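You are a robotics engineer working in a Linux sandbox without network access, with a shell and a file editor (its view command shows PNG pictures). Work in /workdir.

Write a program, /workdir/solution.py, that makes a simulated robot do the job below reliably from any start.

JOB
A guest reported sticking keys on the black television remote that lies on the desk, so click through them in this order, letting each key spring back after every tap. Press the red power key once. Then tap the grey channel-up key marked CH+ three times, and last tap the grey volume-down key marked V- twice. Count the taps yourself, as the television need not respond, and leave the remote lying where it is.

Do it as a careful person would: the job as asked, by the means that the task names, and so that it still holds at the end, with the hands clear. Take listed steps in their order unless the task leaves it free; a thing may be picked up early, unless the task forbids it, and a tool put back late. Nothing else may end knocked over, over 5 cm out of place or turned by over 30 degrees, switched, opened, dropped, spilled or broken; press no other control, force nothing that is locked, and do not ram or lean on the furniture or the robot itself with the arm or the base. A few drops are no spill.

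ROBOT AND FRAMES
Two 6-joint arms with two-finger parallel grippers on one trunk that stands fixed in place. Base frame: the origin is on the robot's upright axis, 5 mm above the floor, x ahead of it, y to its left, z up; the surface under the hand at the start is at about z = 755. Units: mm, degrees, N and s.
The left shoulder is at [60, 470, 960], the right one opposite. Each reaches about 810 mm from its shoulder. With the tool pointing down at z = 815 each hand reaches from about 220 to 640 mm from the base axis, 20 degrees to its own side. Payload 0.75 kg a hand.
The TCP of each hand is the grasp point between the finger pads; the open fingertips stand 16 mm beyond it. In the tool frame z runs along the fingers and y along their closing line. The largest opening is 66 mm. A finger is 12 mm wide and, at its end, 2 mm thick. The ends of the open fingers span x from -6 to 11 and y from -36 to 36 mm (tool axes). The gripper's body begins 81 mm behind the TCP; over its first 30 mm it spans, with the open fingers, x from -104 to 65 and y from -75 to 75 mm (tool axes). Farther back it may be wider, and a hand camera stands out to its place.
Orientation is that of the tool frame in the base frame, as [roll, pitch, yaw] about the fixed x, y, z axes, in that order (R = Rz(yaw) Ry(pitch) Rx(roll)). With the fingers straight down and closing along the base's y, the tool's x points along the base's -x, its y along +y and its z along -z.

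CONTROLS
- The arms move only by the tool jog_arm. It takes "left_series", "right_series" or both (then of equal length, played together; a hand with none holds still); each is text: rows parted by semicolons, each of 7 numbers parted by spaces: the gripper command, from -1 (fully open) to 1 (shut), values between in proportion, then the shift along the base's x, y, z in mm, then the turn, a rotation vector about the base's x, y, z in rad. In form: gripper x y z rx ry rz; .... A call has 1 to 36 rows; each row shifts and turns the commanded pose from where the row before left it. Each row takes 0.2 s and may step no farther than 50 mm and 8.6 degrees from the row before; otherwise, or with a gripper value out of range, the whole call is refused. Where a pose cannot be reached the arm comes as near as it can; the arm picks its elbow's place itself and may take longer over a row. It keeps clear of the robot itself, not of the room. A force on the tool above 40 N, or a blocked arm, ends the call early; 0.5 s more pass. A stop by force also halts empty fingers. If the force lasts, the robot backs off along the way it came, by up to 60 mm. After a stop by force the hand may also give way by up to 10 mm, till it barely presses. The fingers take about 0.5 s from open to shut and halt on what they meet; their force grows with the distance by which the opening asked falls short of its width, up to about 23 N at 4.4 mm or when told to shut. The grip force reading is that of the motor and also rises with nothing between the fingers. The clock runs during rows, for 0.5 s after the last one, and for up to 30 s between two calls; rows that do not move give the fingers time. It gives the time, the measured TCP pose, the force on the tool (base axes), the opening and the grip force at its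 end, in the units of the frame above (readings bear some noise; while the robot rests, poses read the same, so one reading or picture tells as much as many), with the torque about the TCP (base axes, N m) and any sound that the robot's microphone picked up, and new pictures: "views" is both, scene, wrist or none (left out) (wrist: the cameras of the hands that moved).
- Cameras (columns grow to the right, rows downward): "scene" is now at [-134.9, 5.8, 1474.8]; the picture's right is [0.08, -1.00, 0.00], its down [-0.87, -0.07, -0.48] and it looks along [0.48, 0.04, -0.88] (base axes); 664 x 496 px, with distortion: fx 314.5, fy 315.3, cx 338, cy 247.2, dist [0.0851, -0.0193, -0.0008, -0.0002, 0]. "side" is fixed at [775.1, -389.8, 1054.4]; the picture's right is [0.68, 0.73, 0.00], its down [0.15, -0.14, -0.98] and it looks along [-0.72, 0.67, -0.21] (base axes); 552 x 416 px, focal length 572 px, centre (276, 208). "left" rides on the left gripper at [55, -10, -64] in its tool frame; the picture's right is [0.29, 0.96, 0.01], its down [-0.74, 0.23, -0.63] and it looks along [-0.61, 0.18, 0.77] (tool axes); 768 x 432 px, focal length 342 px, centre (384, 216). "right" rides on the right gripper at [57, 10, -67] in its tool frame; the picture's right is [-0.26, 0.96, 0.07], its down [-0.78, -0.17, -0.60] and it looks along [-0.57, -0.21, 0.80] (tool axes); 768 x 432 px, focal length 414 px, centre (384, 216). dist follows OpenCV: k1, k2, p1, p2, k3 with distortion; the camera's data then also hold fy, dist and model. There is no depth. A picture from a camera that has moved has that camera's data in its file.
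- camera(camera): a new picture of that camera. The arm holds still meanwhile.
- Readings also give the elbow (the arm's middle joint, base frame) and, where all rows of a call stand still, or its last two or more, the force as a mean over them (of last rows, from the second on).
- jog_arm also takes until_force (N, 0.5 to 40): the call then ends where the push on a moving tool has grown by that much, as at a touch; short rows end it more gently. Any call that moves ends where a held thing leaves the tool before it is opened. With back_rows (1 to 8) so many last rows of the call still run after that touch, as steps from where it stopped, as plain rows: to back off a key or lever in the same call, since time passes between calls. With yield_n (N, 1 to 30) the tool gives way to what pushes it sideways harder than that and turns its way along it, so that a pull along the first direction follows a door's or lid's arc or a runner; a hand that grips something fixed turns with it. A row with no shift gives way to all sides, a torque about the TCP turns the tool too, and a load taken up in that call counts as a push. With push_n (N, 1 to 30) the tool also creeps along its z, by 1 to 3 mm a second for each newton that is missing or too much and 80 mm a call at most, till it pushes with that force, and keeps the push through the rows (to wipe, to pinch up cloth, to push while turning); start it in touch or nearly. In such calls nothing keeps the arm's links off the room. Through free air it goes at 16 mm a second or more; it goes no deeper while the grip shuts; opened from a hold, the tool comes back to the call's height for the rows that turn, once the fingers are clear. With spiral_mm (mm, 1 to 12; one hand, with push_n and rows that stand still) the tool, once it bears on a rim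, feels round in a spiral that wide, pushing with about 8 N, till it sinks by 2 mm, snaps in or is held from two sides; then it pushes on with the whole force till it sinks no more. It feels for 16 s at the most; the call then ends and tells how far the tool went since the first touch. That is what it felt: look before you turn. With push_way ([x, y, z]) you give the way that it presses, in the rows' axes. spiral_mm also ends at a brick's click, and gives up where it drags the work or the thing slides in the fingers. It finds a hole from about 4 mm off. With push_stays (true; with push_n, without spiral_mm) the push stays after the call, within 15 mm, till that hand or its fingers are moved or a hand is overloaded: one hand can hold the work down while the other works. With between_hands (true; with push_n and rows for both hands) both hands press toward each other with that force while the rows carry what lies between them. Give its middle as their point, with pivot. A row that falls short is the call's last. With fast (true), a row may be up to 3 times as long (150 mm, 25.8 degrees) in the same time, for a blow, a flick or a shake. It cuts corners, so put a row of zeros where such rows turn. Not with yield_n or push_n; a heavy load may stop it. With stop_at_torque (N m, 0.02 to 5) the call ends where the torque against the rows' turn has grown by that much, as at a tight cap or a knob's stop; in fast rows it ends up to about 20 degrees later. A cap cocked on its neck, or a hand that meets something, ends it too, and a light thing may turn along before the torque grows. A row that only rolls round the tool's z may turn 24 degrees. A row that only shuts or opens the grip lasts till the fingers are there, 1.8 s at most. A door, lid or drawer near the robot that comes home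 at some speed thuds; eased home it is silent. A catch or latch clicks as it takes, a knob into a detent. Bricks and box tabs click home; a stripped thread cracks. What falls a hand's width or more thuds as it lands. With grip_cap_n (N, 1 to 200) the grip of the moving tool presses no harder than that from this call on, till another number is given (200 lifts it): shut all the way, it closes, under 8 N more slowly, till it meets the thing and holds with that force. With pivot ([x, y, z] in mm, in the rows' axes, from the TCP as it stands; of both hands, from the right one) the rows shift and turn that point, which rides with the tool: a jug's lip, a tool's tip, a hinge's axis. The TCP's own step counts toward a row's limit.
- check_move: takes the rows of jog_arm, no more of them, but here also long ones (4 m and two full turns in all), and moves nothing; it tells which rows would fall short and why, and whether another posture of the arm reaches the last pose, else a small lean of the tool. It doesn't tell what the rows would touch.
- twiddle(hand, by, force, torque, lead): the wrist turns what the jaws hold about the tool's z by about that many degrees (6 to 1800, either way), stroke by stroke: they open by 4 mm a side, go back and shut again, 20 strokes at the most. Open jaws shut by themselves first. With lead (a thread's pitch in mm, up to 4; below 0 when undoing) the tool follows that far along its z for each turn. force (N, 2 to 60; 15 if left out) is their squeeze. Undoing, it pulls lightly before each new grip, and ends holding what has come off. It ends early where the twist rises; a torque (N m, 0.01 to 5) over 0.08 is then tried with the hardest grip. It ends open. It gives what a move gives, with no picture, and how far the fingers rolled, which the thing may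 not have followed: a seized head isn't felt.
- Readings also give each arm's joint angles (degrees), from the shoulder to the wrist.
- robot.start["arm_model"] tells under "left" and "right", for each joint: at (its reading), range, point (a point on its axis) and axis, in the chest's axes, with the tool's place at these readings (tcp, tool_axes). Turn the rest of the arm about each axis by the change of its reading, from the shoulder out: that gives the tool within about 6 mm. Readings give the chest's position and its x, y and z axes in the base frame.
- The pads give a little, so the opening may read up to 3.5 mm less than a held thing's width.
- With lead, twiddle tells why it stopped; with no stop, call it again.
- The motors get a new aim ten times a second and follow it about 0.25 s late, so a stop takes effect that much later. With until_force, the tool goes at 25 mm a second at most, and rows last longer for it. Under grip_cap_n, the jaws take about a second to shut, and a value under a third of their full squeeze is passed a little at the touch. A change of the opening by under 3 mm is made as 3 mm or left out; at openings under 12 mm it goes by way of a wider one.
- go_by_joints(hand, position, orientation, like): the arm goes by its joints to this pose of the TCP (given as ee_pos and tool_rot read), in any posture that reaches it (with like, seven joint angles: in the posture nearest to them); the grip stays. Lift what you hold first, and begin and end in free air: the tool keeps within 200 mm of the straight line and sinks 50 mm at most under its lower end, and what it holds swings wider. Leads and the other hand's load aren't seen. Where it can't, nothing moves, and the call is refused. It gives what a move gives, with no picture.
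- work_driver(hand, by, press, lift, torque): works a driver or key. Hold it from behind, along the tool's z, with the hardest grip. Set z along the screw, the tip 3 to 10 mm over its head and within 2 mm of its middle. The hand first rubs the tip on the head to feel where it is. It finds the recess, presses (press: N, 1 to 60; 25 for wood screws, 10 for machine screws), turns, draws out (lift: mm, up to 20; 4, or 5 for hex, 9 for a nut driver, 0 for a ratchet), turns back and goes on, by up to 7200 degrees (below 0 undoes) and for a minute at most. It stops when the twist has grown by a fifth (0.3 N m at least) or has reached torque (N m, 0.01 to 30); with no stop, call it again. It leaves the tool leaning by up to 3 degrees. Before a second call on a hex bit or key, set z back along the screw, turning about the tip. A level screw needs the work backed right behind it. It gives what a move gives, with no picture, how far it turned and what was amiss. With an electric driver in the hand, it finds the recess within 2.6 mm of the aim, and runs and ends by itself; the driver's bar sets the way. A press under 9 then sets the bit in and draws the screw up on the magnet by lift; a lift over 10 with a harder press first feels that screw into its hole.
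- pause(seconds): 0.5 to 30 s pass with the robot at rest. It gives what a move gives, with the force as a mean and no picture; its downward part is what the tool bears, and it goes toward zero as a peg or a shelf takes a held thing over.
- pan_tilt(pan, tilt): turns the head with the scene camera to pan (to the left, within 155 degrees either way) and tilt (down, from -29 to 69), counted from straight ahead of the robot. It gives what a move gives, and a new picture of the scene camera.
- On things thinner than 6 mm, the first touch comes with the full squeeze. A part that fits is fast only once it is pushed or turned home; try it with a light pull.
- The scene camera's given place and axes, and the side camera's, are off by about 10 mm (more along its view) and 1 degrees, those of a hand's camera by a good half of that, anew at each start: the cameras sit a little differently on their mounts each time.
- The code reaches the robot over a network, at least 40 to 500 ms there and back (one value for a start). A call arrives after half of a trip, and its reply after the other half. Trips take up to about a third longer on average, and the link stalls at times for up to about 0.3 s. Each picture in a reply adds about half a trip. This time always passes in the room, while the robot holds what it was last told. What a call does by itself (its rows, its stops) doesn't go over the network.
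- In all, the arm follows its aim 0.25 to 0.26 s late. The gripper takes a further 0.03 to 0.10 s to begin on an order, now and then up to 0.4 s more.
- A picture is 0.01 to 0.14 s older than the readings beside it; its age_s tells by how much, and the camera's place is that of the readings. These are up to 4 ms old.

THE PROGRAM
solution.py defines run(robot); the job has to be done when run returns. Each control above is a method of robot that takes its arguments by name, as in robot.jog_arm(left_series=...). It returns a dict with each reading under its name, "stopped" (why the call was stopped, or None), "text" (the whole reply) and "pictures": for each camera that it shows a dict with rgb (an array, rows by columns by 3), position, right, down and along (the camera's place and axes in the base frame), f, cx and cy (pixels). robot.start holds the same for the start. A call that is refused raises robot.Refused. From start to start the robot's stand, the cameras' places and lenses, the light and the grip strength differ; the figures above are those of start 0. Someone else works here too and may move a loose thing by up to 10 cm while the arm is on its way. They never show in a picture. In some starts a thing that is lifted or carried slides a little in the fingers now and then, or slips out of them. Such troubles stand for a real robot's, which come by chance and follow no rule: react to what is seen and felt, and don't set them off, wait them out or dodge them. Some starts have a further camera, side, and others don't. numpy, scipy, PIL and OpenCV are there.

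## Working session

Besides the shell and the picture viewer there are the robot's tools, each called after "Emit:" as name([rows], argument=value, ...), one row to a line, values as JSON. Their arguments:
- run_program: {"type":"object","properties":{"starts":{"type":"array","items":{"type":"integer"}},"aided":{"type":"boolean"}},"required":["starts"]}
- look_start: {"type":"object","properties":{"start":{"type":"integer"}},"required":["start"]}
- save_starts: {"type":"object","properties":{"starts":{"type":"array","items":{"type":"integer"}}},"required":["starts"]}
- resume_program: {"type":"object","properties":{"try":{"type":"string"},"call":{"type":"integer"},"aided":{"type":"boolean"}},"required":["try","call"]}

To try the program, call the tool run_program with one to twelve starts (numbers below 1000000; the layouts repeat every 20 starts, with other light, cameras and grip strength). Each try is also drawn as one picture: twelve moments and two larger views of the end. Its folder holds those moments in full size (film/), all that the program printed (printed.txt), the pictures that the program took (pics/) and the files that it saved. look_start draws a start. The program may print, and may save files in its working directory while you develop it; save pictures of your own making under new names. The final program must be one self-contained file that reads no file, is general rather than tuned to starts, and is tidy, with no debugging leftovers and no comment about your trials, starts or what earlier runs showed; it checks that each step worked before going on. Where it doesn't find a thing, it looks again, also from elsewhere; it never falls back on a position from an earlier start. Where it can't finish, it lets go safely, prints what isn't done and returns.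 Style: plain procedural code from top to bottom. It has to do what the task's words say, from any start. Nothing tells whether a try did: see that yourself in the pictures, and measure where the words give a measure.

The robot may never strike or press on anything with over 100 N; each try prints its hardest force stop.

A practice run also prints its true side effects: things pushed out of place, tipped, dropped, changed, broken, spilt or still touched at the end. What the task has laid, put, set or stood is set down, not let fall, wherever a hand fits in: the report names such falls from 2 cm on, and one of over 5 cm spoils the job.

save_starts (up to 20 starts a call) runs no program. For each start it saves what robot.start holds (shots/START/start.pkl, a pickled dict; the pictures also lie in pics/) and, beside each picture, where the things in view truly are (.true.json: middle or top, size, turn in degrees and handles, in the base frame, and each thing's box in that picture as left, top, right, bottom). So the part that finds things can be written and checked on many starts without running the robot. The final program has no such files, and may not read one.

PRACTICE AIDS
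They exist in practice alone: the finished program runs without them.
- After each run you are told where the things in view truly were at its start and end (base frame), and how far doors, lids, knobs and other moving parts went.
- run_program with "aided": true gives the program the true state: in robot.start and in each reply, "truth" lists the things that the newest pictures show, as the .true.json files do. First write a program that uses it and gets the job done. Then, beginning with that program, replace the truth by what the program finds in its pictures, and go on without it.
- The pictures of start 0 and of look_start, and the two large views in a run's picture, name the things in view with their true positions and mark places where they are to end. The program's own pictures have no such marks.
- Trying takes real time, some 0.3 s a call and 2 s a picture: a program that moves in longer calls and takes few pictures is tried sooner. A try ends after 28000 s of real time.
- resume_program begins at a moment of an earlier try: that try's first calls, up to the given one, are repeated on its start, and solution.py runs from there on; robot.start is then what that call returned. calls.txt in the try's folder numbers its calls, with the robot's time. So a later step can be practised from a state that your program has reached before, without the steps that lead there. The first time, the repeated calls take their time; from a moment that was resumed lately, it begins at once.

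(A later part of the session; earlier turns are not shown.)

View /workdir/v2.png

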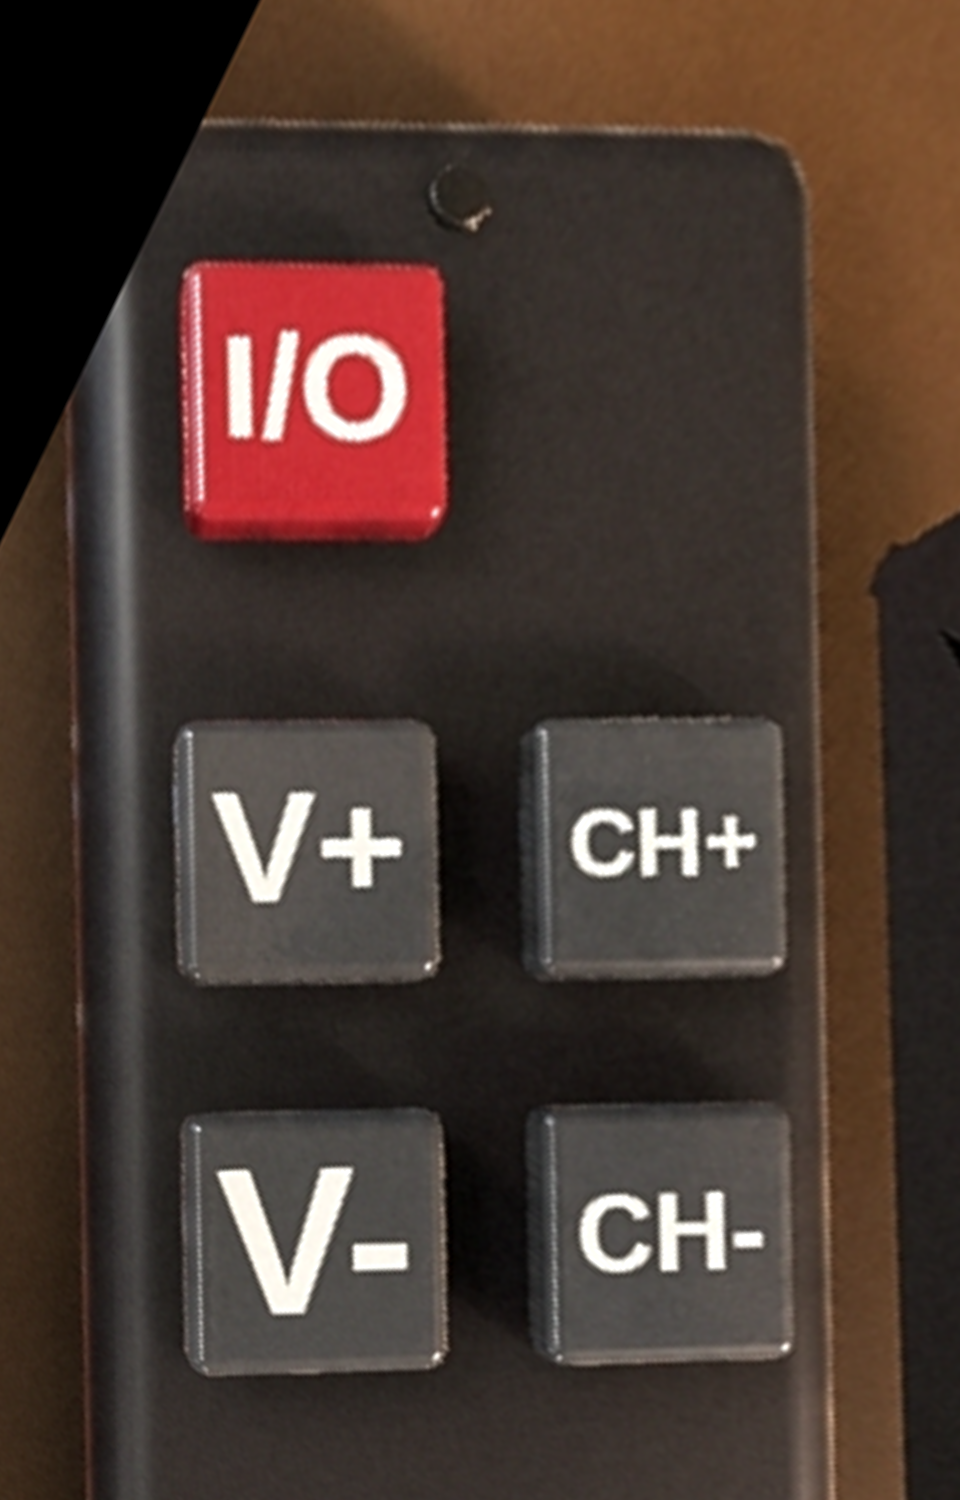

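```bash
cd /workdir; cat > vision.py <<'E'
"""Tap the keys of the television remote: power once, CH+ three times, V- twice.

The head camera finds the remote. The nearer hand's camera then sees both the
shut fingertips and the key legends, and steers the one onto the other. A tap
counts when the microphone hears the key click.
"""
import cv2
import numpy as np
from scipy.ndimage import map_coordinates
from scipy.optimize import least_squares, minimize
from scipy.spatial.transform import Rotation

TAPS = ["I/O"] + ["CH+"] * 3 + ["V-"] * 2

# The remote in its own frame (mm): x to its right, y toward its front end, the
# origin on the key tops, between V+ and CH+.
BODY_X, BODY_Y = (-25, 25), (-141, 49)
KEYS = {"I/O": (-10, 28, 0), "V+": (-11, 0, 0), "CH+": (11, 0, 0),
        "V-": (-11, -24, 0), "CH-": (11, -24, 0)}
# Each legend: half its height, its straight strokes (width, x0, y0, x1, y1) and
# its round strokes (width, middle x, radius x, radius y, half the gap in degrees).
LEGENDS = {
    "I/O": (3.3, [(1.45, -4.75, -3.2, -4.75, 3.2), (1.2, -2.8, -3.4, -1.6, 3.4)],
            [(1.4, 2.45, 2.55, 2.7, 0)]),
    "V+": (3.45, [(1.4, -5.3, 4.0, -2.6, -4.0), (1.4, -0.1, 4.0, -2.9, -4.0),
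                  (1.2, 0.9, -0.1, 5.9, -0.1), (1.2, 3.4, -2.6, 3.4, 2.4)], []),
    "CH+": (2.2, [(0.95, -0.95, -2.1, -0.95, 2.1), (0.95, 1.7, -2.1, 1.7, 2.1),
                  (0.8, -0.95, 0.0, 1.7, 0.0), (0.75, 2.7, 0.0, 5.8, 0.0),
                  (0.75, 4.25, -1.6, 4.25, 1.5)], [(0.95, -3.7, 1.6, 1.75, 30)]),
    "V-": (4.55, [(1.9, -5.3, 5.2, -1.5, -5.2), (1.9, 1.8, 5.2, -1.9, -5.2),
                  (1.7, 2.5, -1.0, 5.9, -1.0)], []),
    "CH-": (2.5, [(1.05, -0.25, -2.4, -0.25, 2.4), (1.05, 2.75, -2.4, 2.75, 2.4),
                  (0.9, -0.25, 0.0, 2.75, 0.0), (0.95, 3.8, -0.55, 5.7, -0.55)],
            [(1.05, -3.5, 1.8, 2.0, 30)]),
}

# The fingers in the tool frame (mm). OUTLINE is one finger's silhouette as its
# hand's camera sees it, with y counted outward from the pad.
TIP = np.array([4.3, 0.0, 16.0])
OUTLINE = np.array([[(15.65, 15.8, -16), (9.1, 1.85, 16)],
                    [(9.1, 0.0, 16), (-0.6, 0.0, 16)],
                    [(-0.6, 0.0, 16), (-11.8, 3.05, -16)]])

UP = np.array([0.0, 0.0, 1.0])
ROUGH_KEY_Z = 785.0


# ---------------------------------------------------------------- geometry

def unit(vector):
    return vector / np.linalg.norm(vector, axis=-1, keepdims=True)


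def yawed(degrees):
    return Rotation.from_euler("z", degrees, degrees=True).as_matrix()


def camera_axes(picture):
    return np.array([picture["right"], picture["down"], picture["along"]])


def in_camera(picture, points):
    return (points - picture["position"]) @ camera_axes(picture).T


def pixels(picture, points):
    """Columns and rows of points that are given in the camera's own axes."""
    depth = np.maximum(points[..., 2], 1.0)
    x, y = points[..., 0] / depth, points[..., 1] / depth
    if picture.get("dist") is not None:
        k1, k2, p1, p2, k3 = picture["dist"]
        r2 = np.minimum(x * x + y * y, 3.0)
        gain = 1 + r2 * (k1 + r2 * (k2 + r2 * k3))
        x, y = (x * gain + 2 * p1 * x * y + p2 * (r2 + 2 * x * x),
                y * gain + 2 * p2 * x * y + p1 * (r2 + 2 * y * y))
    return np.stack([picture["cx"] + picture["f"] * x,
                     picture["cy"] + picture.get("fy", picture["f"]) * y], axis=-1)


def sample(image, places):
    return map_coordinates(image, [places[..., 1], places[..., 0]], order=1, mode="nearest")


def flat_grid(half, step):
    """A square of points in the plane z = 0; columns run along x, rows along y."""
    line = np.arange(-round(half / step), round(half / step) + 1) * step
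    x, y = np.meshgrid(line, line)
    return np.stack([x, y, np.zeros_like(x)], axis=-1)


def standardised(values):
    values = values - values.mean()
    return values / (np.linalg.norm(values) + 1e-6)


def tool_pose(reply, hand):
    turn = Rotation.from_euler("xyz", reply[hand + "_tool_rot"], degrees=True)
    return turn.as_matrix(), np.array(reply[hand + "_ee_pos"], float)


# ---------------------------------------------------------------- the remote from afar

def find_remote(picture):
    """Rough poses (axes, origin) of dark bars with a red key at one end, best first."""
    step = 3.0
    ground = flat_grid(330, step) + [420, 0, ROUGH_KEY_Z]
    places = pixels(picture, in_camera(picture, ground))
    red, green = (sample(picture["rgb"][..., c].astype(np.float32), places) for c in (0, 1))
    light = np.log(red + 20)
    redness = np.maximum(red - 1.5 * green, 0) / (cv2.GaussianBlur(red, (0, 0), 12) + 10)
    spot = cv2.GaussianBlur(redness, (0, 0), 1.5) - cv2.GaussianBlur(redness, (0, 0), 3.5)
    spot = cv2.dilate(np.clip(spot, 0, 0.3), np.ones((3, 3)))

    best, heading = np.zeros_like(light), np.zeros_like(light)
    for degrees in range(0, 360, 6):
        x, y, _ = np.moveaxis(flat_grid(168, step) @ yawed(degrees), -1, 0)
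        outside = np.max([BODY_X[0] - x, x - BODY_X[1], BODY_Y[0] - y, y - BODY_Y[1]], axis=0)
        window = (outside < 22).astype(np.float32)
        shape = np.zeros_like(window)
        shape[window > 0] = standardised(np.clip(outside[window > 0], -1, 5))
        total, squares = cv2.filter2D(light, -1, window), cv2.filter2D(light ** 2, -1, window)
        spread = np.sqrt(squares - total ** 2 / window.sum() + 0.01 * window.sum())
        offset = np.round(yawed(degrees) @ KEYS["I/O"] / step).astype(int)
        score = cv2.filter2D(light, -1, shape) / spread + np.roll(spot, -offset[:2], (1, 0))
        heading[score > best] = degrees
        best = np.maximum(best, score)

    poses = []
    while best.max() > 0.5 and len(poses) < 3:
        row, column = np.unravel_index(best.argmax(), best.shape)
        poses.append((yawed(heading[row, column]), ground[row, column], best.max()))
        best[np.linalg.norm(ground - ground[row, column], axis=-1) < 60] = 0
    return poses


# ---------------------------------------------------------------- the fingertips

def finger_edges(opening):
    """Silhouette edges of both fingers from TIP (tool axes), all wound the same way."""
    shut = opening < 2
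    edges = OUTLINE[:1] - [0, 1, 0] if shut else OUTLINE + [0, opening / 2, 0]
    return np.concatenate([edges, edges[:, ::-1] * [1, -1, 1]]) - TIP


def find_fingertips(replies, hand):
    """Pose (tool axes, TIP) of the fingers in the hand camera's axes, or None."""
    picture = replies[-1]["pictures"][hand]
    tool, tcp = tool_pose(replies[-1], hand)
    axes, stated = camera_axes(picture) @ tool, in_camera(picture, tcp + tool @ TIP)
    edges = [finger_edges(reply[hand + "_opening"]) @ axes.T for reply in replies]

    def slopes(blur):
        fields = []
        for reply in replies:
            red = reply["pictures"][hand]["rgb"][..., 0].astype(np.float32)
            down, right = np.gradient(cv2.GaussianBlur(np.log(red + 40), (0, 0), blur))
            size = np.hypot(down, right) + 0.06 / blur
            fields.append((right / size, down / size))
        return fields

    def contrast(tips, fields):
        """For each trial place and each edge: how clearly it gets lighter outward."""
        scores = []
        for outline, (right, down) in zip(edges, fields):
            ends = pixels(picture, outline + tips.reshape(-1, 1, 1, 3))
            span = ends[:, :, 1:] - ends[:, :, :1]
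            places = ends[:, :, :1] + span * np.linspace(0.1, 0.9, 12)[:, None]
            way = unit(span)
            scores.append(sample(down, places) * way[..., 0] - sample(right, places) * way[..., 1])
        return np.concatenate(scores, axis=1).mean(axis=2)

    trials = stated + np.mgrid[-13:13.1:1, -13:13.1:1, -26:26.1:2].reshape(3, -1).T
    coarse, fine = contrast(trials, slopes(3.0)).mean(axis=1), slopes(1.3)
    simplex = np.vstack([np.zeros(3), 0.6 * np.eye(3)])
    fits = [minimize(lambda tip: -contrast(tip, fine).mean(), start, method="Nelder-Mead",
                     options={"initial_simplex": start + simplex, "xatol": 0.03})
            for start in trials[np.argsort(-coarse)[:4]]]
    fit = min(fits, key=lambda each: each.fun)
    return axes, fit.x, -fit.fun, fit.x - stated, contrast(fit.x, fine)[0]


def in_sight(picture, fingers, places):
    """Which pixel places lie in the picture and beside the shut fingers."""
    rows, columns = picture["rgb"].shape[:2]
    framed = np.all((places > 1) & (places < [columns - 2, rows - 2]), axis=-1)
    beside = np.zeros_like(framed)
    for start, end in pixels(picture, finger_edges(0) @ fingers[0].T + fingers[1]):
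        way = unit(end - start)
        beside |= (places - start) @ [-way[1], way[0]] > 4
    return framed & beside


# ---------------------------------------------------------------- the keys from close by

def draw_legend(name):
    """A key's legend over 24 x 24 mm at 10 px a mm, laid out like flat_grid."""
    half_height, lines, rings = LEGENDS[name]
    points = flat_grid(12, 0.1)[..., :2]
    ink = np.zeros(points.shape[:2], bool)
    for width, x0, y0, x1, y1 in lines:
        span = np.array([x1 - x0, y1 - y0])
        way, apart = unit(span), points - [x0, y0] - span / 2
        ink |= ((abs(apart @ way) < np.linalg.norm(span) / 2)
                & (abs(apart @ [-way[1], way[0]]) < width / 2))
    for width, middle, radius_x, radius_y, gap in rings:
        x, y = (points[..., 0] - middle) / radius_x, points[..., 1] / radius_y
        ink |= ((abs(np.hypot(x, y) - 1) * radius_y < width / 2)
                & (abs(np.degrees(np.arctan2(y, x))) >= gap))
    return (ink & (abs(points[..., 1]) < half_height)).astype(np.float32)


INK = {name: draw_legend(name) for name in KEYS}


def legend_at(name, points, blur):
    """How white a key's legend, blurred by so many mm, is at points from its middle."""
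    return sample(cv2.GaussianBlur(INK[name], (0, 0), 10 * blur), 120 + 10 * points[..., :2])


def nudged(pad, change):
    """A pose turned by change[:3] (degrees) and shifted by change[3:], in its own axes."""
    axes, origin = pad
    turn = Rotation.from_rotvec(change[:3], degrees=True).as_matrix()
    return axes @ turn, origin + axes @ change[3:]


def pad_pixels(picture, pad, points):
    return pixels(picture, in_camera(picture, points @ pad[0].T + pad[1]))


def match_keypad(picture, fingers, guess, reach, turns):
    """Poses within reach (mm) and turns (degrees) of the guess that show its legends."""
    step, give = 0.7, 7
    plane = flat_grid(reach + 50, step)
    places = pad_pixels(picture, guess, plane)
    green = cv2.GaussianBlur(picture["rgb"][..., 1].astype(np.float32), (0, 0), 0.8)
    view = cv2.GaussianBlur(sample(green, places), (0, 0), 0.7)
    seen = cv2.blur(in_sight(picture, fingers, places).astype(np.float32), (15, 15)) > 0.8
    patch = flat_grid(7, step)
    padded = np.pad(view, len(patch) // 2, mode="edge")

    matches = []
    for degrees in turns:
        turn, fits, total = yawed(degrees), {}, 0
        for name, middle in KEYS.items():
            fit = cv2.matchTemplate(padded, legend_at(name, patch @ turn, 0.7),
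                                    cv2.TM_CCOEFF_NORMED)
            offset = np.round(turn @ middle / step).astype(int)
            fits[name] = np.roll(np.maximum(fit - 0.5, 0) * seen, -offset[:2], (1, 0))
            total = total + cv2.dilate(fits[name], np.ones((2 * give + 1,) * 2))
        total = cv2.blur(total, (3, 3))[give:-give, give:-give]
        row, column = np.unravel_index(total.argmax(), total.shape)
        near = np.s_[row:row + 2 * give + 1, column:column + 2 * give + 1]
        found = {name: plane[near].reshape(-1, 3)[fit[near].argmax()] + turn @ KEYS[name]
                 for name, fit in fits.items() if fit[near].max() > 0.15}
        if found:
            matches.append((total.max(), degrees, plane[row + give, column + give], found))

    poses = []
    for _, degrees, origin, found in sorted(matches, key=lambda match: -match[0])[:3]:
        pad = nudged(guess, np.r_[0, 0, degrees, origin])
        model = np.array([KEYS[name] for name in found], float)
        targets = pad_pixels(picture, guess, np.array(list(found.values())))

        def misfit(change):
            apart = pad_pixels(picture, nudged(pad, change), model) - targets
            return np.r_[apart.ravel(), change * [0.5, 0.5, 0.3, 0.1, 0.1, 0.1]]

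        poses.append(nudged(pad, least_squares(misfit, np.zeros(6)).x))
    return poses


def fit_keypad(picture, fingers, pad):
    """Refine a pose on the legends in sight; give it with each legend's correlation."""
    green = picture["rgb"][..., 1].astype(np.float32)
    face = flat_grid(6.6, 0.33)[3:-3].reshape(-1, 3)
    for blur in (0.8, 0.3):
        zoom = picture["f"] / max(in_camera(picture, pad[1])[2], 40)
        image = cv2.GaussianBlur(green, (0, 0), 0.7 * blur * zoom)
        faces = {}
        for name, middle in KEYS.items():
            seen = in_sight(picture, fingers, pad_pixels(picture, pad, face + middle))
            if seen.mean() > 0.55:
                faces[name] = face[seen] + middle, standardised(legend_at(name, face[seen], blur))
        if not faces:
            return pad, {}

        def shown(pose, points):
            return standardised(sample(image, pad_pixels(picture, pose, points)).astype(float))

        def misfit(change):
            pose = nudged(pad, change)
            return np.concatenate([shown(pose, points) - ink for points, ink in faces.values()]
                                  + [0.02 * change[:3], 0.005 * change[3:]])

        def slopes(change):
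            return np.stack([(misfit(change + small) - misfit(change - small)) / 0.1
                             for small in 0.05 * np.eye(6)], axis=1)

        pad = nudged(pad, least_squares(misfit, np.zeros(6), slopes, ftol=1e-3, max_nfev=20).x)
    return pad, {name: shown(pad, points) @ ink for name, (points, ink) in faces.items()}
E
cat > t1.py <<'E'
import pickle,json,glob,time,sys
from vision import *
np.set_printoptions(suppress=True,precision=2,linewidth=220)
for f in sorted(glob.glob('shots/*/start.pkl'),key=lambda f:int(f.split('/')[1])):
    d=pickle.load(open(f,'rb'));th={}
    for g in glob.glob(f[:-9]+'pics/*.true.json'):
        for t in json.load(open(g))['things']: th[t['name']]=t
    k=np.mean([th[f'television remote {k} up key']['handles'][0] for k in ('channel','volume')],0)
    t=time.time();P=find_remote(d['pictures']['scene'])
    print(f,round(time.time()-t,2),[((p[1]-k).round(),round((np.degrees(np.arctan2(p[0][1,0],p[0][0,0]))-th['television remote']['yaw']+180)%360-180),round(float(p[2]),2)) for p in P])
E
python3 t1.py
cat > t2.py <<'E'
import pickle,json,glob,time,sys
from vision import *
np.set_printoptions(suppress=True,precision=2,linewidth=220)
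out=[]
def do(s,H,F,guess,rs):
    pad=None
    for r in rs:
        p=r['pictures'][H];t=time.time()
        M=match_keypad(p,F,guess,110,range(0,360,10)) if pad is None else match_keypad(p,F,pad,20,[0])
        t1=time.time()
        pad,sc=fit_keypad(p,F,M[0])
        print('   ',s,round(t1-t,2),round(time.time()-t1,2),pad[1],pad[0][:,2],{k:round(float(v),2) for k,v in sc.items()})
        out.append((p,F,pad))
for s in (2,6,12,13):
    L=pickle.load(open(f'runs/004_start{s}/log.pkl','rb'));F={}
    for H in('left','right'):
        t=time.time();F[H]=find_fingertips([r for h,tag,r in L if h==H and tag in('open','half','shut')],H);print(s,H,round(time.time()-t,2),*F[H][2:])
    H=L[-1][0]
    do(s,H,F[H],find_remote(L[0][2]['pictures']['scene'])[0][:2],[x[2] for x in L[-3:]])
for s,H in ((0,'left'),(1,'right'),(14,'right')):
    L=pickle.load(open(f'runs/003_start{s}/log.pkl','rb'))
    F=find_fingertips([x[2] for x in L[:3]],H);print(s,H,*F[2:])
    do(s,H,F,find_remote(pickle.load(open(f'shots/{s}/start.pkl','rb'))['pictures']['scene'])[0][:2],[L[i][2] for i in (2,3,4,8,12,14,15,16,17,18,22)])
    for p,F,pad in out[-11:]: print(((p['position']+F[1]@camera_axes(p)-pad[1])@pad[0]-KEYS['I/O']),end=' ')
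    print()
pickle.dump(out,open('fits.pkl','wb'))
E
python3 t2.py
```

```text
shots/0/start.pkl 0.47 [(array([-42.,  -8.,   2.]), -5, 0.75), (array([-140.,  -47.,    2.]), -179, 0.61), (array([244.,  70.,   2.]), 73, 0.58)]
shots/1/start.pkl 0.46 [(array([ 14., -22.,   1.]), 4, 0.83), (array([-40.,  56.,   1.]), 178, 0.76), (array([350.,  72.,   1.]), 148, 0.72)]
shots/2/start.pkl 0.45 [(array([-8.,  1.,  6.]), -11, 0.72), (array([ 337., -380.,    6.]), 127, 0.6), (array([ 124., -167.,    6.]), 127, 0.59)]
shots/3/start.pkl 0.46 [(array([-20.,  -1.,   5.]), 3, 0.86), (array([-74.,  77.,   5.]), 177, 0.77), (array([162., -88.,   5.]), -57, 0.68)]
shots/4/start.pkl 0.47 [(array([  3.,  -2., -13.]), -2, 0.81), (array([-96., -35., -13.]), 178, 0.72), (array([-252.,   16.,  -13.]), -116, 0.63)]
shots/5/start.pkl 0.47 [(array([-236.,  129.,  -11.]), 120, 0.69), (array([  4.,  -3., -11.]), 0, 0.69), (array([-236.,  198.,  -11.]), 126, 0.66)]
shots/6/start.pkl 0.44 [(array([ -9.,  -2., -11.]), -5, 0.85), (array([-246., -124.,  -11.]), 37, 0.63), (array([ 183., -200.,  -11.]), 121, 0.63)]
shots/7/start.pkl 0.47 [(array([-6.,  6.,  4.]), -2, 0.8), (array([-110.,  -26.,    4.]), 178, 0.68), (array([  94., -132.,    4.]), 154, 0.56)]
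shots/8/start.pkl 0.47 [(array([ 34.,  13., -11.]), -6, 0.83), (array([-62., -23., -11.]), -180, 0.75), (array([-210., -257.,  -11.]), 66, 0.68)]
shots/9/start.pkl 0.46 [(array([-14.,  16., -10.]), 4, 0.87), (array([-98.,  67., -10.]), 178, 0.76), (array([218., -38., -10.]), -50, 0.65)]
shots/10/start.pkl 0.48 [(array([-10.,  26., -12.]), -4, 0.93), (array([-70., -46., -12.]), -178, 0.68), (array([-202.,  234.,  -12.]), 32, 0.63)]
shots/11/start.pkl 0.48 [(array([-34.,  -5.,   7.]), 3, 0.79), (array([-223., -254.,    7.]), 111, 0.66), (array([-214., -338.,    7.]), -69, 0.66)]
shots/12/start.pkl 0.49 [(array([-22.,   6.,   1.]), 2, 0.66), (array([74., 76.,  1.]), 92, 0.59), (array([ 52., -14.,   1.]), -88, 0.58)]
shots/13/start.pkl 0.48 [(array([-32.,  -2.,   5.]), -4, 0.89), (array([-92., -70.,   5.]), -178, 0.65), (array([ 44., -32.,   5.]), 32, 0.57)]
shots/14/start.pkl 0.48 [(array([-2., -9., -4.]), 1, 0.87), (array([-90.,  51.,  -4.]), -179, 0.77), (array([-272.,  141.,   -4.]), 133, 0.72)]
shots/15/start.pkl 0.47 [(array([ 5., -2., -9.]), 2, 0.88), (array([-55.,  70.,  -9.]), 176, 0.8), (array([-211.,  160.,   -9.]), -46, 0.67)]
shots/16/start.pkl 0.48 [(array([-14.,  -1.,   1.]), 0, 0.91), (array([-88.,  62.,   1.]), -180, 0.79), (array([-206., -301.,    1.]), 132, 0.64)]
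shots/17/start.pkl 0.46 [(array([-27.,   6.,   1.]), 3, 0.71), (array([195.,  -0.,   1.]), 111, 0.65), (array([165., -88.,   1.]), -69, 0.65)]
shots/18/start.pkl 0.47 [(array([-20.,  10.,   3.]), 2, 0.76), (array([-116.,   64.,    3.]), -178, 0.67), (array([ 294., -224.,    3.]), -148, 0.62)]
shots/19/start.pkl 0.47 [(array([-260.,   96.,   -2.]), 97, 0.73), (array([  0., -18.,  -2.]), 1, 0.71), (array([-252.,   12.,   -2.]), -83, 0.71)]
2 left 0.4 0.7726665611330488 [ 1.59 -2.81 14.77] [0.78 0.77 0.78 0.41 0.84 0.83 0.8  0.77 0.8  0.8  0.82 0.81 0.81 0.79]
2 right 0.33 0.7180716645452766 [  2.2   -2.44 -15.29] [0.15 0.83 0.59 0.83 0.84 0.85 0.55 0.81 0.46 0.84 0.82 0.83 0.83 0.82]
    2 0.63 0.07 [396.    99.35 765.7 ] [-0.04  0.01  1.  ] {'I/O': 0.95, 'V+': 0.98, 'CH+': 0.97, 'V-': 0.99, 'CH-': 0.96}
    2 0.01 0.06 [394.55  99.56 765.4 ] [-0.03  0.01  1.  ] {'I/O': 0.96, 'V+': 0.98, 'CH+': 0.97, 'V-': 0.99, 'CH-': 0.97}
    2 0.01 0.05 [394.15  99.95 764.97] [-0.04  0.01  1.  ] {'I/O': 0.97, 'V+': 0.99, 'CH+': 0.98, 'V-': 0.98, 'CH-': 0.98}
6 left 0.36 0.7696230831036115 [-2.38  7.45 -3.67] [0.83 0.75 0.78 0.41 0.83 0.84 0.81 0.76 0.81 0.77 0.81 0.8  0.77 0.8 ]
6 right 0.33 0.7731961381044579 [-5.32 -1.42  0.66] [0.58 0.8  0.65 0.79 0.85 0.86 0.73 0.82 0.56 0.84 0.83 0.85 0.85 0.83]
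    6 0.64 0.07 [473.41  -5.3  789.47] [-0.07  0.08  0.99] {'I/O': 0.99, 'V+': 0.99, 'CH+': 0.99, 'V-': 0.98, 'CH-': 0.98}
    6 0.01 0.06 [470.95  -3.93 788.85] [-0.07  0.08  0.99] {'I/O': 0.99, 'V+': 0.99, 'CH+': 0.99, 'V-': 0.98, 'CH-': 0.97}
    6 0.01 0.06 [469.62  -3.63 788.23] [-0.07  0.08  0.99] {'I/O': 0.99, 'V+': 0.98, 'CH+': 0.98, 'V-': 0.97, 'CH-': 0.97}
12 left 0.33 0.7192807365926016 [ 2.    0.61 -4.96] [0.62 0.67 0.79 0.42 0.71 0.71 0.76 0.72 0.79 0.67 0.78 0.8  0.83 0.8 ]
12 right 0.35 0.7532116186883416 [ 0.12 -2.59 -1.16] [0.32 0.8  0.78 0.71 0.82 0.86 0.79 0.78 0.6  0.8  0.81 0.84 0.81 0.82]
    12 0.65 0.05 [360.7  -21.65 785.44] [0.01 0.01 1.  ] {'I/O': 0.93, 'V+': 0.98, 'CH+': 0.96, 'V-': 0.99, 'CH-': 0.97}
    12 0.01 0.06 [358.96 -24.52 784.08] [0.01 0.   1.  ] {'I/O': 0.95, 'V+': 0.99, 'CH+': 0.98, 'V-': 0.99, 'CH-': 0.98}
    12 0.01 0.07 [358.92 -24.85 784.62] [0. 0. 1.] {'I/O': 0.97, 'V+': 0.99, 'CH+': 0.99, 'V-': 0.99, 'CH-': 0.98}
13 left 0.31 0.7649899535612646 [ 4.15  0.01 -0.59] [0.81 0.78 0.81 0.33 0.79 0.83 0.83 0.77 0.83 0.65 0.79 0.83 0.84 0.82]
13 right 0.33 0.7883184511290198 [-0.79 -0.31 -6.07] [0.61 0.73 0.5  0.87 0.87 0.88 0.64 0.82 0.79 0.87 0.86 0.87 0.85 0.86]
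    13 0.63 0.07 [415.43  10.88 778.94] [0.04 0.05 1.  ] {'I/O': 0.98, 'V+': 0.99, 'CH+': 0.98, 'V-': 0.98, 'CH-': 0.98}
    13 0.01 0.06 [417.12  11.86 779.15] [0.03 0.05 1.  ] {'I/O': 0.98, 'V+': 0.99, 'CH+': 0.99, 'V-': 0.98, 'CH-': 0.98}
    13 0.01 0.07 [418.46  11.19 779.88] [0.03 0.05 1.  ] {'I/O': 0.99, 'V+': 0.98, 'CH+': 0.99, 'V-': 0.97, 'CH-': 0.97}
0 left 0.6160681535421589 [-2.06  2.91  5.17] [0.74 0.76 0.63 0.55 0.4  0.78 0.79 0.58 0.65 0.34 0.7  0.76 0.35 0.59]
    0 0.65 0.06 [429.95  38.71 779.65] [-0.03 -0.    1.  ] {'I/O': 0.94, 'V+': 0.97, 'CH+': 0.95, 'V-': 0.97, 'CH-': 0.94}
    0 0.01 0.05 [428.72  37.28 779.  ] [-0.04  0.    1.  ] {'I/O': 0.97, 'V+': 0.98, 'CH+': 0.98, 'V-': 0.99}
    0 0.01 0.04 [427.83  36.17 779.  ] [-0.04 -0.01  1.  ] {'I/O': 0.97, 'V+': 0.97, 'CH+': 0.97, 'V-': 0.98}
    0 0.01 0.04 [427.1   35.93 779.36] [-0.04 -0.01  1.  ] {'I/O': 0.98, 'V+': 0.98, 'CH+': 0.98, 'V-': 0.98}
    0 0.01 0.04 [426.86  35.35 779.03] [-0.06 -0.02  1.  ] {'V+': 0.97, 'CH+': 0.98, 'V-': 0.98}
    0 0.01 0.04 [426.63  35.15 779.06] [-0.06 -0.02  1.  ] {'V+': 0.98, 'CH+': 0.98, 'V-': 0.98}
    0 0.01 0.05 [426.63  35.06 778.78] [-0.06 -0.02  1.  ] {'V+': 0.98, 'CH+': 0.98, 'V-': 0.98}
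    0 0.01 0.04 [426.67  34.86 779.04] [-0.05 -0.02  1.  ] {'V+': 0.98, 'CH+': 0.98, 'V-': 0.98}
    0 0.01 0.04 [427.09  34.21 779.02] [-0.05 -0.02  1.  ] {'V+': 0.97, 'CH+': 0.98, 'V-': 0.98}
    0 0.01 0.04 [427.71  33.82 779.04] [-0.06 -0.02  1.  ] {'V+': 0.97, 'CH+': 0.98, 'V-': 0.98}
    0 0.01 0.04 [430.67  30.58 778.77] [-0.05 -0.02  1.  ] {'V+': 0.97, 'CH+': 0.98, 'V-': 0.98}
[  2.3   -4.81 103.75] [ 1.82 -3.62 66.29] [ 0.84 -3.27 36.18] [ 0.7  -3.16 24.11] [ 0.33 -2.87 11.9 ] [-0.24 -3.11  5.28] [-0.62 -3.35  2.5 ] [-0.78 -3.47  0.25] [-0.81 -3.51 -1.66] [-0.8  -3.53 -2.38] [-0.76 -3.51 -2.59] 
1 right 0.6458767553245267 [ 0.74  3.95 -5.84] [0.73 0.43 0.81 0.83 0.84 0.86 0.54 0.66 0.63 0.83 0.47 0.45 0.6  0.36]
    1 0.68 0.04 [398.13 -33.95 789.39] [-0.02  0.    1.  ] {'I/O': 0.97, 'V+': 0.99, 'CH+': 0.98}
    1 0.01 0.04 [395.41 -32.91 788.9 ] [-0.03  0.    1.  ] {'I/O': 0.98, 'V+': 0.99, 'CH+': 0.98}
    1 0.01 0.04 [393.28 -32.14 788.71] [-0.03  0.    1.  ] {'I/O': 0.99, 'V+': 0.99, 'CH+': 0.99}
    1 0.01 0.04 [392.78 -31.71 789.06] [-0.03  0.    1.  ] {'I/O': 0.99, 'V+': 0.99, 'CH+': 0.99}
    1 0.01 0.05 [392.   -31.79 788.72] [-0.03  0.01  1.  ] {'I/O': 0.98, 'V+': 0.98, 'CH+': 0.98}
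    1 0.01 0.05 [391.73 -31.55 788.83] [-0.03  0.01  1.  ] {'I/O': 0.98, 'V+': 0.99, 'CH+': 0.98}
    1 0.01 0.05 [391.15 -31.52 788.96] [-0.04  0.    1.  ] {'I/O': 0.98, 'V+': 0.99, 'CH+': 0.97}
    1 0.02 0.05 [391.26 -31.57 789.01] [-0.04  0.    1.  ] {'I/O': 0.97, 'V+': 0.99, 'CH+': 0.97}
    1 0.01 0.05 [391.46 -31.08 788.89] [-0.01 -0.04  1.  ] {'I/O': 0.96, 'V+': 0.99, 'CH+': 0.97}
    1 0.01 0.05 [391.92 -30.63 788.88] [ 0.01 -0.07  1.  ] {'I/O': 0.95, 'V+': 0.98, 'CH+': 0.98}
    1 0.02 0.05 [394.21 -27.94 788.78] [ 0.02 -0.07  1.  ] {'I/O': 0.95, 'V+': 0.98, 'CH+': 0.98}
[  3.18   1.71 105.11] [ 1.34  3.8  66.31] [ 1.21  5.24 36.38] [ 1.02  5.82 23.29] [ 0.08  5.94 13.59] [0.41 6.54 6.61] [0.27 6.61 3.33] [-0.07  6.61  1.21] [-0.09  6.59  1.4 ] [-0.13  6.61  1.48] [-0.17  6.64  1.21] 
14 right 0.6442222363521164 [ 0.57 -0.17  4.76] [0.71 0.72 0.7  0.83 0.85 0.87 0.72 0.66 0.55 0.82 0.4  0.17 0.75 0.26]
    14 0.67 0.07 [492.96 -20.55 784.49] [0.02 0.03 1.  ] {'I/O': 0.97, 'V+': 0.99, 'CH+': 0.99, 'V-': 0.99, 'CH-': 0.98}
    14 0.01 0.07 [493.25 -19.12 783.53] [0.02 0.03 1.  ] {'I/O': 0.98, 'V+': 0.99, 'CH+': 0.99, 'V-': 0.98, 'CH-': 0.98}
    14 0.01 0.07 [492.89 -18.06 783.55] [0.01 0.03 1.  ] {'I/O': 0.98, 'V+': 0.99, 'CH+': 0.99, 'V-': 0.98, 'CH-': 0.97}
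    14 0.01 0.06 [492.85 -17.27 784.37] [0.01 0.03 1.  ] {'I/O': 0.98, 'V+': 0.99, 'CH+': 0.99, 'V-': 0.98, 'CH-': 0.97}
    14 0.01 0.06 [492.62 -16.9  783.96] [0.02 0.03 1.  ] {'V+': 0.99, 'CH+': 0.99, 'V-': 0.97, 'CH-': 0.96}
    14 0.01 0.07 [492.68 -16.57 784.04] [0.02 0.03 1.  ] {'V+': 0.95, 'CH+': 0.99, 'V-': 0.97, 'CH-': 0.96}
    14 0.01 0.06 [492.61 -16.41 784.23] [0.02 0.03 1.  ] {'V+': 0.98, 'CH+': 0.99, 'V-': 0.97, 'CH-': 0.96}
    14 0.01 0.06 [492.82 -15.97 784.68] [0.02 0.03 1.  ] {'V+': 0.98, 'CH+': 0.99, 'V-': 0.97, 'CH-': 0.95}
    14 0.01 0.05 [492.94 -15.95 784.32] [0.02 0.03 1.  ] {'V+': 0.98, 'CH+': 0.99, 'V-': 0.97, 'CH-': 0.94}
    14 0.01 0.05 [493.35 -15.47 784.44] [0.02 0.03 1.  ] {'V+': 0.98, 'CH+': 0.98, 'V-': 0.97, 'CH-': 0.94}
    14 0.01 0.06 [496.39 -13.14 784.14] [0.02 0.03 1.  ] {'V+': 0.98, 'CH+': 0.98, 'V-': 0.97, 'CH-': 0.93}
[  1.54 -10.24 100.73] [-1.4  -8.83 68.36] [-0.09 -8.26 38.55] [ 0.25 -7.97 25.6 ] [ 0.8  -7.93 12.86] [ 0.7  -7.76  7.44] [ 0.52 -7.65  4.02] [ 0.71 -7.58  1.05] [ 0.7  -7.54 -0.88] [ 0.68 -7.51 -1.37] [ 0.55 -7.46 -1.57] 
```

```bash
cd /workdir; python3 - <<'E'
s=open('vision.py').read()
a=s.index('def find_remote');b=s.index('# ---------------------------------------------------------------- the fingertips')
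s=s[:a]+'''def find_remote(picture):
    """Rough poses (axes, origin) of dark bars with a red key and grey ones, best first."""
    step = 3.0
    ground = flat_grid(330, step) + [420, 0, ROUGH_KEY_Z]
    places = pixels(picture, in_camera(picture, ground))
    red, green = (np.log(sample(picture["rgb"][..., c].astype(np.float32), places) + 20)
                  for c in (0, 1))

    def mean(image, region):
        return cv2.filter2D(image, -1, (region / region.sum()).astype(np.float32))

    best, heading = np.zeros_like(red), np.zeros_like(red)
    for degrees in range(0, 360, 6):
        x, y, _ = np.moveaxis(flat_grid(135, step) @ yawed(degrees), -1, 0)
        from_key = [np.hypot(x - middle[0], y - middle[1]) for middle in KEYS.values()]
        length = (y > -125) & (y < 40)
        body = length & (abs(x) < 18) & (np.min(from_key, axis=0) > 15)
        dark = mean(red, body)
        uneven = np.sqrt(abs(mean(red ** 2, body) - dark ** 2))
        sides = [mean(red, length & (abs(x - side) < 7)) for side in (-40, 40)]
        cues = [(np.minimum(*sides) - dark - uneven) / 0.6,
                (mean(red - green, from_key[0] < 7) - dark + mean(green, body)) / 0.5,
                (mean(green, np.min(from_key[1:], axis=0) < 6) - mean(green, body)) / 0.4]
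        score = np.prod(np.tanh(np.maximum(cues, 0)), axis=0)
        heading[score > best] = degrees
        best = np.maximum(best, score)

    poses = []
    while best.max() > 0.03 and len(poses) < 3:
        row, column = np.unravel_index(best.argmax(), best.shape)
        poses.append((yawed(heading[row, column]), ground[row, column], best.max()))
        best[np.linalg.norm(ground - ground[row, column], axis=-1) < 60] = 0
    return poses


'''+s[b:]
open('vision.py','w').write(s)
E
python3 t1.py
```

```text
shots/0/start.pkl 1.06 [(array([226., 145.,   2.]), 169, 0.29), (array([246., 229.,   2.]), 163, 0.28), (array([-30.,  -5.,   2.]), -5, 0.27)]
shots/1/start.pkl 1.08 [(array([242., 168.,   1.]), -110, 0.42), (array([ 20., -22.,   1.]), 10, 0.36), (array([210., 302.,   1.]), -86, 0.29)]
shots/2/start.pkl 0.97 [(array([-2.,  4.,  6.]), -17, 0.13), (array([ 307., -230.,    6.]), 55, 0.11), (array([ 289., -110.,    6.]), 133, 0.11)]
shots/3/start.pkl 0.98 [(array([-12.,  -4.,   5.]), 3, 0.38), (array([246., 131.,   5.]), -111, 0.33), (array([ 352., -289.,    5.]), 159, 0.27)]
shots/4/start.pkl 0.98 [(array([ 15.,   1., -13.]), -2, 0.44), (array([213., 262., -13.]), 172, 0.25), (array([-180.,  -47.,  -13.]), 172, 0.21)]
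shots/5/start.pkl 0.98 [(array([ 14.,  -3., -11.]), 6, 0.33), (array([212., 141., -11.]), -132, 0.29), (array([154., 279., -11.]), -114, 0.29)]
shots/6/start.pkl 0.96 [(array([261., 332., -11.]), 55, 0.31), (array([ 195., -220.,  -11.]), 133, 0.29), (array([120., 190., -11.]), 157, 0.24)]
shots/7/start.pkl 0.96 [(array([ 4., 10.,  4.]), -2, 0.38), (array([166., 214.,   4.]), 172, 0.38), (array([-186.,  -44.,    4.]), 178, 0.18)]
shots/8/start.pkl 0.95 [(array([ 42.,  19., -11.]), -6, 0.42), (array([172., 268., -11.]), -174, 0.34), (array([ 166., -113.,  -11.]), 162, 0.33)]
shots/9/start.pkl 0.97 [(array([ -4.,  16., -10.]), 10, 0.5), (array([ 248., -113.,  -10.]), 154, 0.23), (array([-178.,  109.,  -10.]), -176, 0.21)]
shots/10/start.pkl 0.93 [(array([210., 228., -12.]), 140, 0.39), (array([ -4.,  30., -12.]), -10, 0.27), (array([-118., -118.,  -12.]), -172, 0.22)]
shots/11/start.pkl 1.0 [(array([-22.,  -8.,   7.]), 3, 0.46), (array([ 125., -308.,    7.]), -135, 0.3), (array([167., 133.,   7.]), -105, 0.21)]
shots/12/start.pkl 1.01 [(array([-14.,   4.,   1.]), 2, 0.46), (array([ 184., -150.,    1.]), 26, 0.3), (array([296., -92.,   1.]), 122, 0.24)]
shots/13/start.pkl 1.05 [(array([ 190., -196.,    5.]), 122, 0.34), (array([-26.,   4.,   5.]), -10, 0.28), (array([ 82., 106.,   5.]), 134, 0.26)]
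shots/14/start.pkl 1.05 [(array([ 6., -9., -4.]), 7, 0.51), (array([ 96., 159.,  -4.]), -131, 0.31), (array([214., 117.,  -4.]), -47, 0.27)]
shots/15/start.pkl 1.05 [(array([14.,  0., -9.]), 8, 0.45), (array([  68., -252.,   -9.]), -142, 0.29), (array([-118.,  132.,   -9.]), -178, 0.26)]
shots/16/start.pkl 1.07 [(array([-8.,  2.,  1.]), 6, 0.5), (array([182., 188.,   1.]), -120, 0.45), (array([122., 191.,   1.]), -132, 0.26)]
shots/17/start.pkl 1.02 [(array([-18.,  -0.,   1.]), 3, 0.42), (array([ 171., -150.,    1.]), -171, 0.26), (array([ 342., -234.,    1.]), -177, 0.2)]
shots/18/start.pkl 1.03 [(array([-12.,   6.,   3.]), 2, 0.4), (array([  82., -194.,    3.]), 110, 0.26), (array([ 54., 276.,   3.]), -142, 0.24)]
shots/19/start.pkl 1.09 [(array([ 10., -18.,  -2.]), 1, 0.41), (array([  18., -252.,   -2.]), -173, 0.26), (array([-194.,   -9.,   -2.]), 175, 0.22)]
```

Emit:
save_starts(starts=[20,21,22,23,24,25,26,27,28,29,30,31,32,33,34,35,36,37,38,39])

```text
shots/20: start.pkl, pics/000_scene.true.json, pics/000_right.true.json, pics/000_left.true.json, pics/000_side.true.json
shots/21: start.pkl, pics/000_scene.true.json, pics/000_right.true.json, pics/000_left.true.json, pics/000_side.true.json
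shots/22: start.pkl, pics/000_scene.true.json, pics/000_right.true.json, pics/000_left.true.json, pics/000_side.true.json
shots/23: start.pkl, pics/000_scene.true.json, pics/000_right.true.json, pics/000_left.true.json, pics/000_side.true.json
shots/24: start.pkl, pics/000_scene.true.json, pics/000_right.true.json, pics/000_left.true.json, pics/000_side.true.json
shots/25: start.pkl, pics/000_scene.true.json, pics/000_right.true.json, pics/000_left.true.json, pics/000_side.true.json
shots/26: start.pkl, pics/000_scene.true.json, pics/000_right.true.json, pics/000_left.true.json, pics/000_side.true.json
shots/27: start.pkl, pics/000_scene.true.json, pics/000_right.true.json, pics/000_left.true.json, pics/000_side.true.json
shots/28: start.pkl, pics/000_scene.true.json, pics/000_right.true.json, pics/000_left.true.json, pics/000_side.true.json
shots/29: start.pkl, pics/000_scene.true.json, pics/000_right.true.json, pics/000_left.true.json, pics/000_side.true.json
shots/30: start.pkl, pics/000_scene.true.json, pics/000_right.true.json, pics/000_left.true.json, pics/000_side.true.json
shots/31: start.pkl, pics/000_scene.true.json, pics/000_right.true.json, pics/000_left.true.json, pics/000_side.true.json
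shots/32: start.pkl, pics/000_scene.true.json, pics/000_right.true.json, pics/000_left.true.json, pics/000_side.true.json
shots/33: start.pkl, pics/000_scene.true.json, pics/000_right.true.json, pics/000_left.true.json, pics/000_side.true.json
shots/34: start.pkl, pics/000_scene.true.json, pics/000_right.true.json, pics/000_left.true.json, pics/000_side.true.json
shots/35: start.pkl, pics/000_scene.true.json, pics/000_right.true.json, pics/000_left.true.json, pics/000_side.true.json
shots/36: start.pkl, pics/000_scene.true.json, pics/000_right.true.json, pics/000_left.true.json, pics/000_side.true.json
shots/37: start.pkl, pics/000_scene.true.json, pics/000_right.true.json, pics/000_left.true.json, pics/000_side.true.json
shots/38: start.pkl, pics/000_scene.true.json, pics/000_right.true.json, pics/000_left.true.json, pics/000_side.true.json
shots/39: start.pkl, pics/000_scene.true.json, pics/000_right.true.json, pics/000_left.true.json, pics/000_side.true.json
```

```bash
cd /workdir; cat > t3.py <<'E'
import pickle,json,glob,time,sys
from vision import *
ims=[]
for s in range(40):
    f=f'shots/{s}/start.pkl'
    d=pickle.load(open(f,'rb'));th={}
    for g in glob.glob(f[:-9]+'pics/*.true.json'):
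        for t in json.load(open(g))['things']: th[t['name']]=t
    r=th['television remote'];p=d['pictures']['scene']
    if s>=20: print(s,r['centre'],r['yaw'],r['size'],list(d['pictures']))
    G=flat_grid(140,1.2)@yawed(r['yaw']).T+r['centre']+[0,0,15]
    pl=pixels(p,in_camera(p,G)).astype(np.float32)
    ims.append(cv2.remap(p['rgb'],pl,None,cv2.INTER_CUBIC)[::-1])
cv2.imwrite('v.png',np.vstack([np.hstack(ims[i*8:i*8+8]) for i in range(5)])[:,:,::-1])
E
python3 t3.py
```

```text
20 [380.0, 14.0, 766.0] -67.0 [50.0, 190.0, 23.0] ['scene', 'right', 'left', 'side']
21 [376.0, 3.0, 767.0] -148.0 [50.0, 190.0, 23.0] ['scene', 'right', 'left', 'side']
22 [361.0, 65.0, 762.0] -37.0 [50.0, 190.0, 23.0] ['scene', 'right', 'left', 'side']
23 [355.0, 9.0, 764.0] -147.0 [50.0, 190.0, 23.0] ['scene', 'right', 'left', 'side']
24 [434.0, -20.0, 781.0] -70.0 [50.0, 190.0, 23.0] ['scene', 'right', 'left', 'side']
25 [423.0, 28.0, 780.0] -126.0 [50.0, 190.0, 23.0] ['scene', 'right', 'left', 'side']
26 [446.0, -38.0, 780.0] -37.0 [50.0, 190.0, 23.0] ['scene', 'right', 'left', 'side']
27 [409.0, 5.0, 765.0] -70.0 [50.0, 190.0, 23.0] ['scene', 'right', 'left', 'side']
28 [428.0, -43.0, 779.0] -66.0 [50.0, 190.0, 23.0] ['scene', 'right', 'left', 'side']
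29 [413.0, -8.0, 778.0] -124.0 [50.0, 190.0, 23.0] ['scene', 'right', 'left', 'side']
30 [377.0, -3.0, 780.0] -38.0 [50.0, 190.0, 23.0] ['scene', 'right', 'left', 'side']
31 [395.0, 62.0, 762.0] -105.0 [50.0, 190.0, 23.0] ['scene', 'right', 'left', 'side']
32 [316.0, -17.0, 767.0] -104.0 [50.0, 190.0, 23.0] ['scene', 'right', 'left', 'side']
33 [393.0, -29.0, 763.0] -38.0 [50.0, 190.0, 23.0] ['scene', 'right', 'left', 'side']
34 [452.0, 16.0, 773.0] -127.0 [50.0, 190.0, 23.0] ['scene', 'right', 'left', 'side']
35 [403.0, 40.0, 778.0] -140.0 [50.0, 190.0, 23.0] ['scene', 'right', 'left', 'side']
36 [388.0, 38.0, 767.0] -132.0 [50.0, 190.0, 23.0] ['scene', 'right', 'left', 'side']
37 [321.0, -3.0, 768.0] -129.0 [50.0, 190.0, 23.0] ['scene', 'right', 'left', 'side']
38 [390.0, -27.0, 766.0] -122.0 [50.0, 190.0, 23.0] ['scene', 'right', 'left', 'side']
39 [442.0, 24.0, 771.0] -91.0 [50.0, 190.0, 23.0] ['scene', 'right', 'left', 'side']
```

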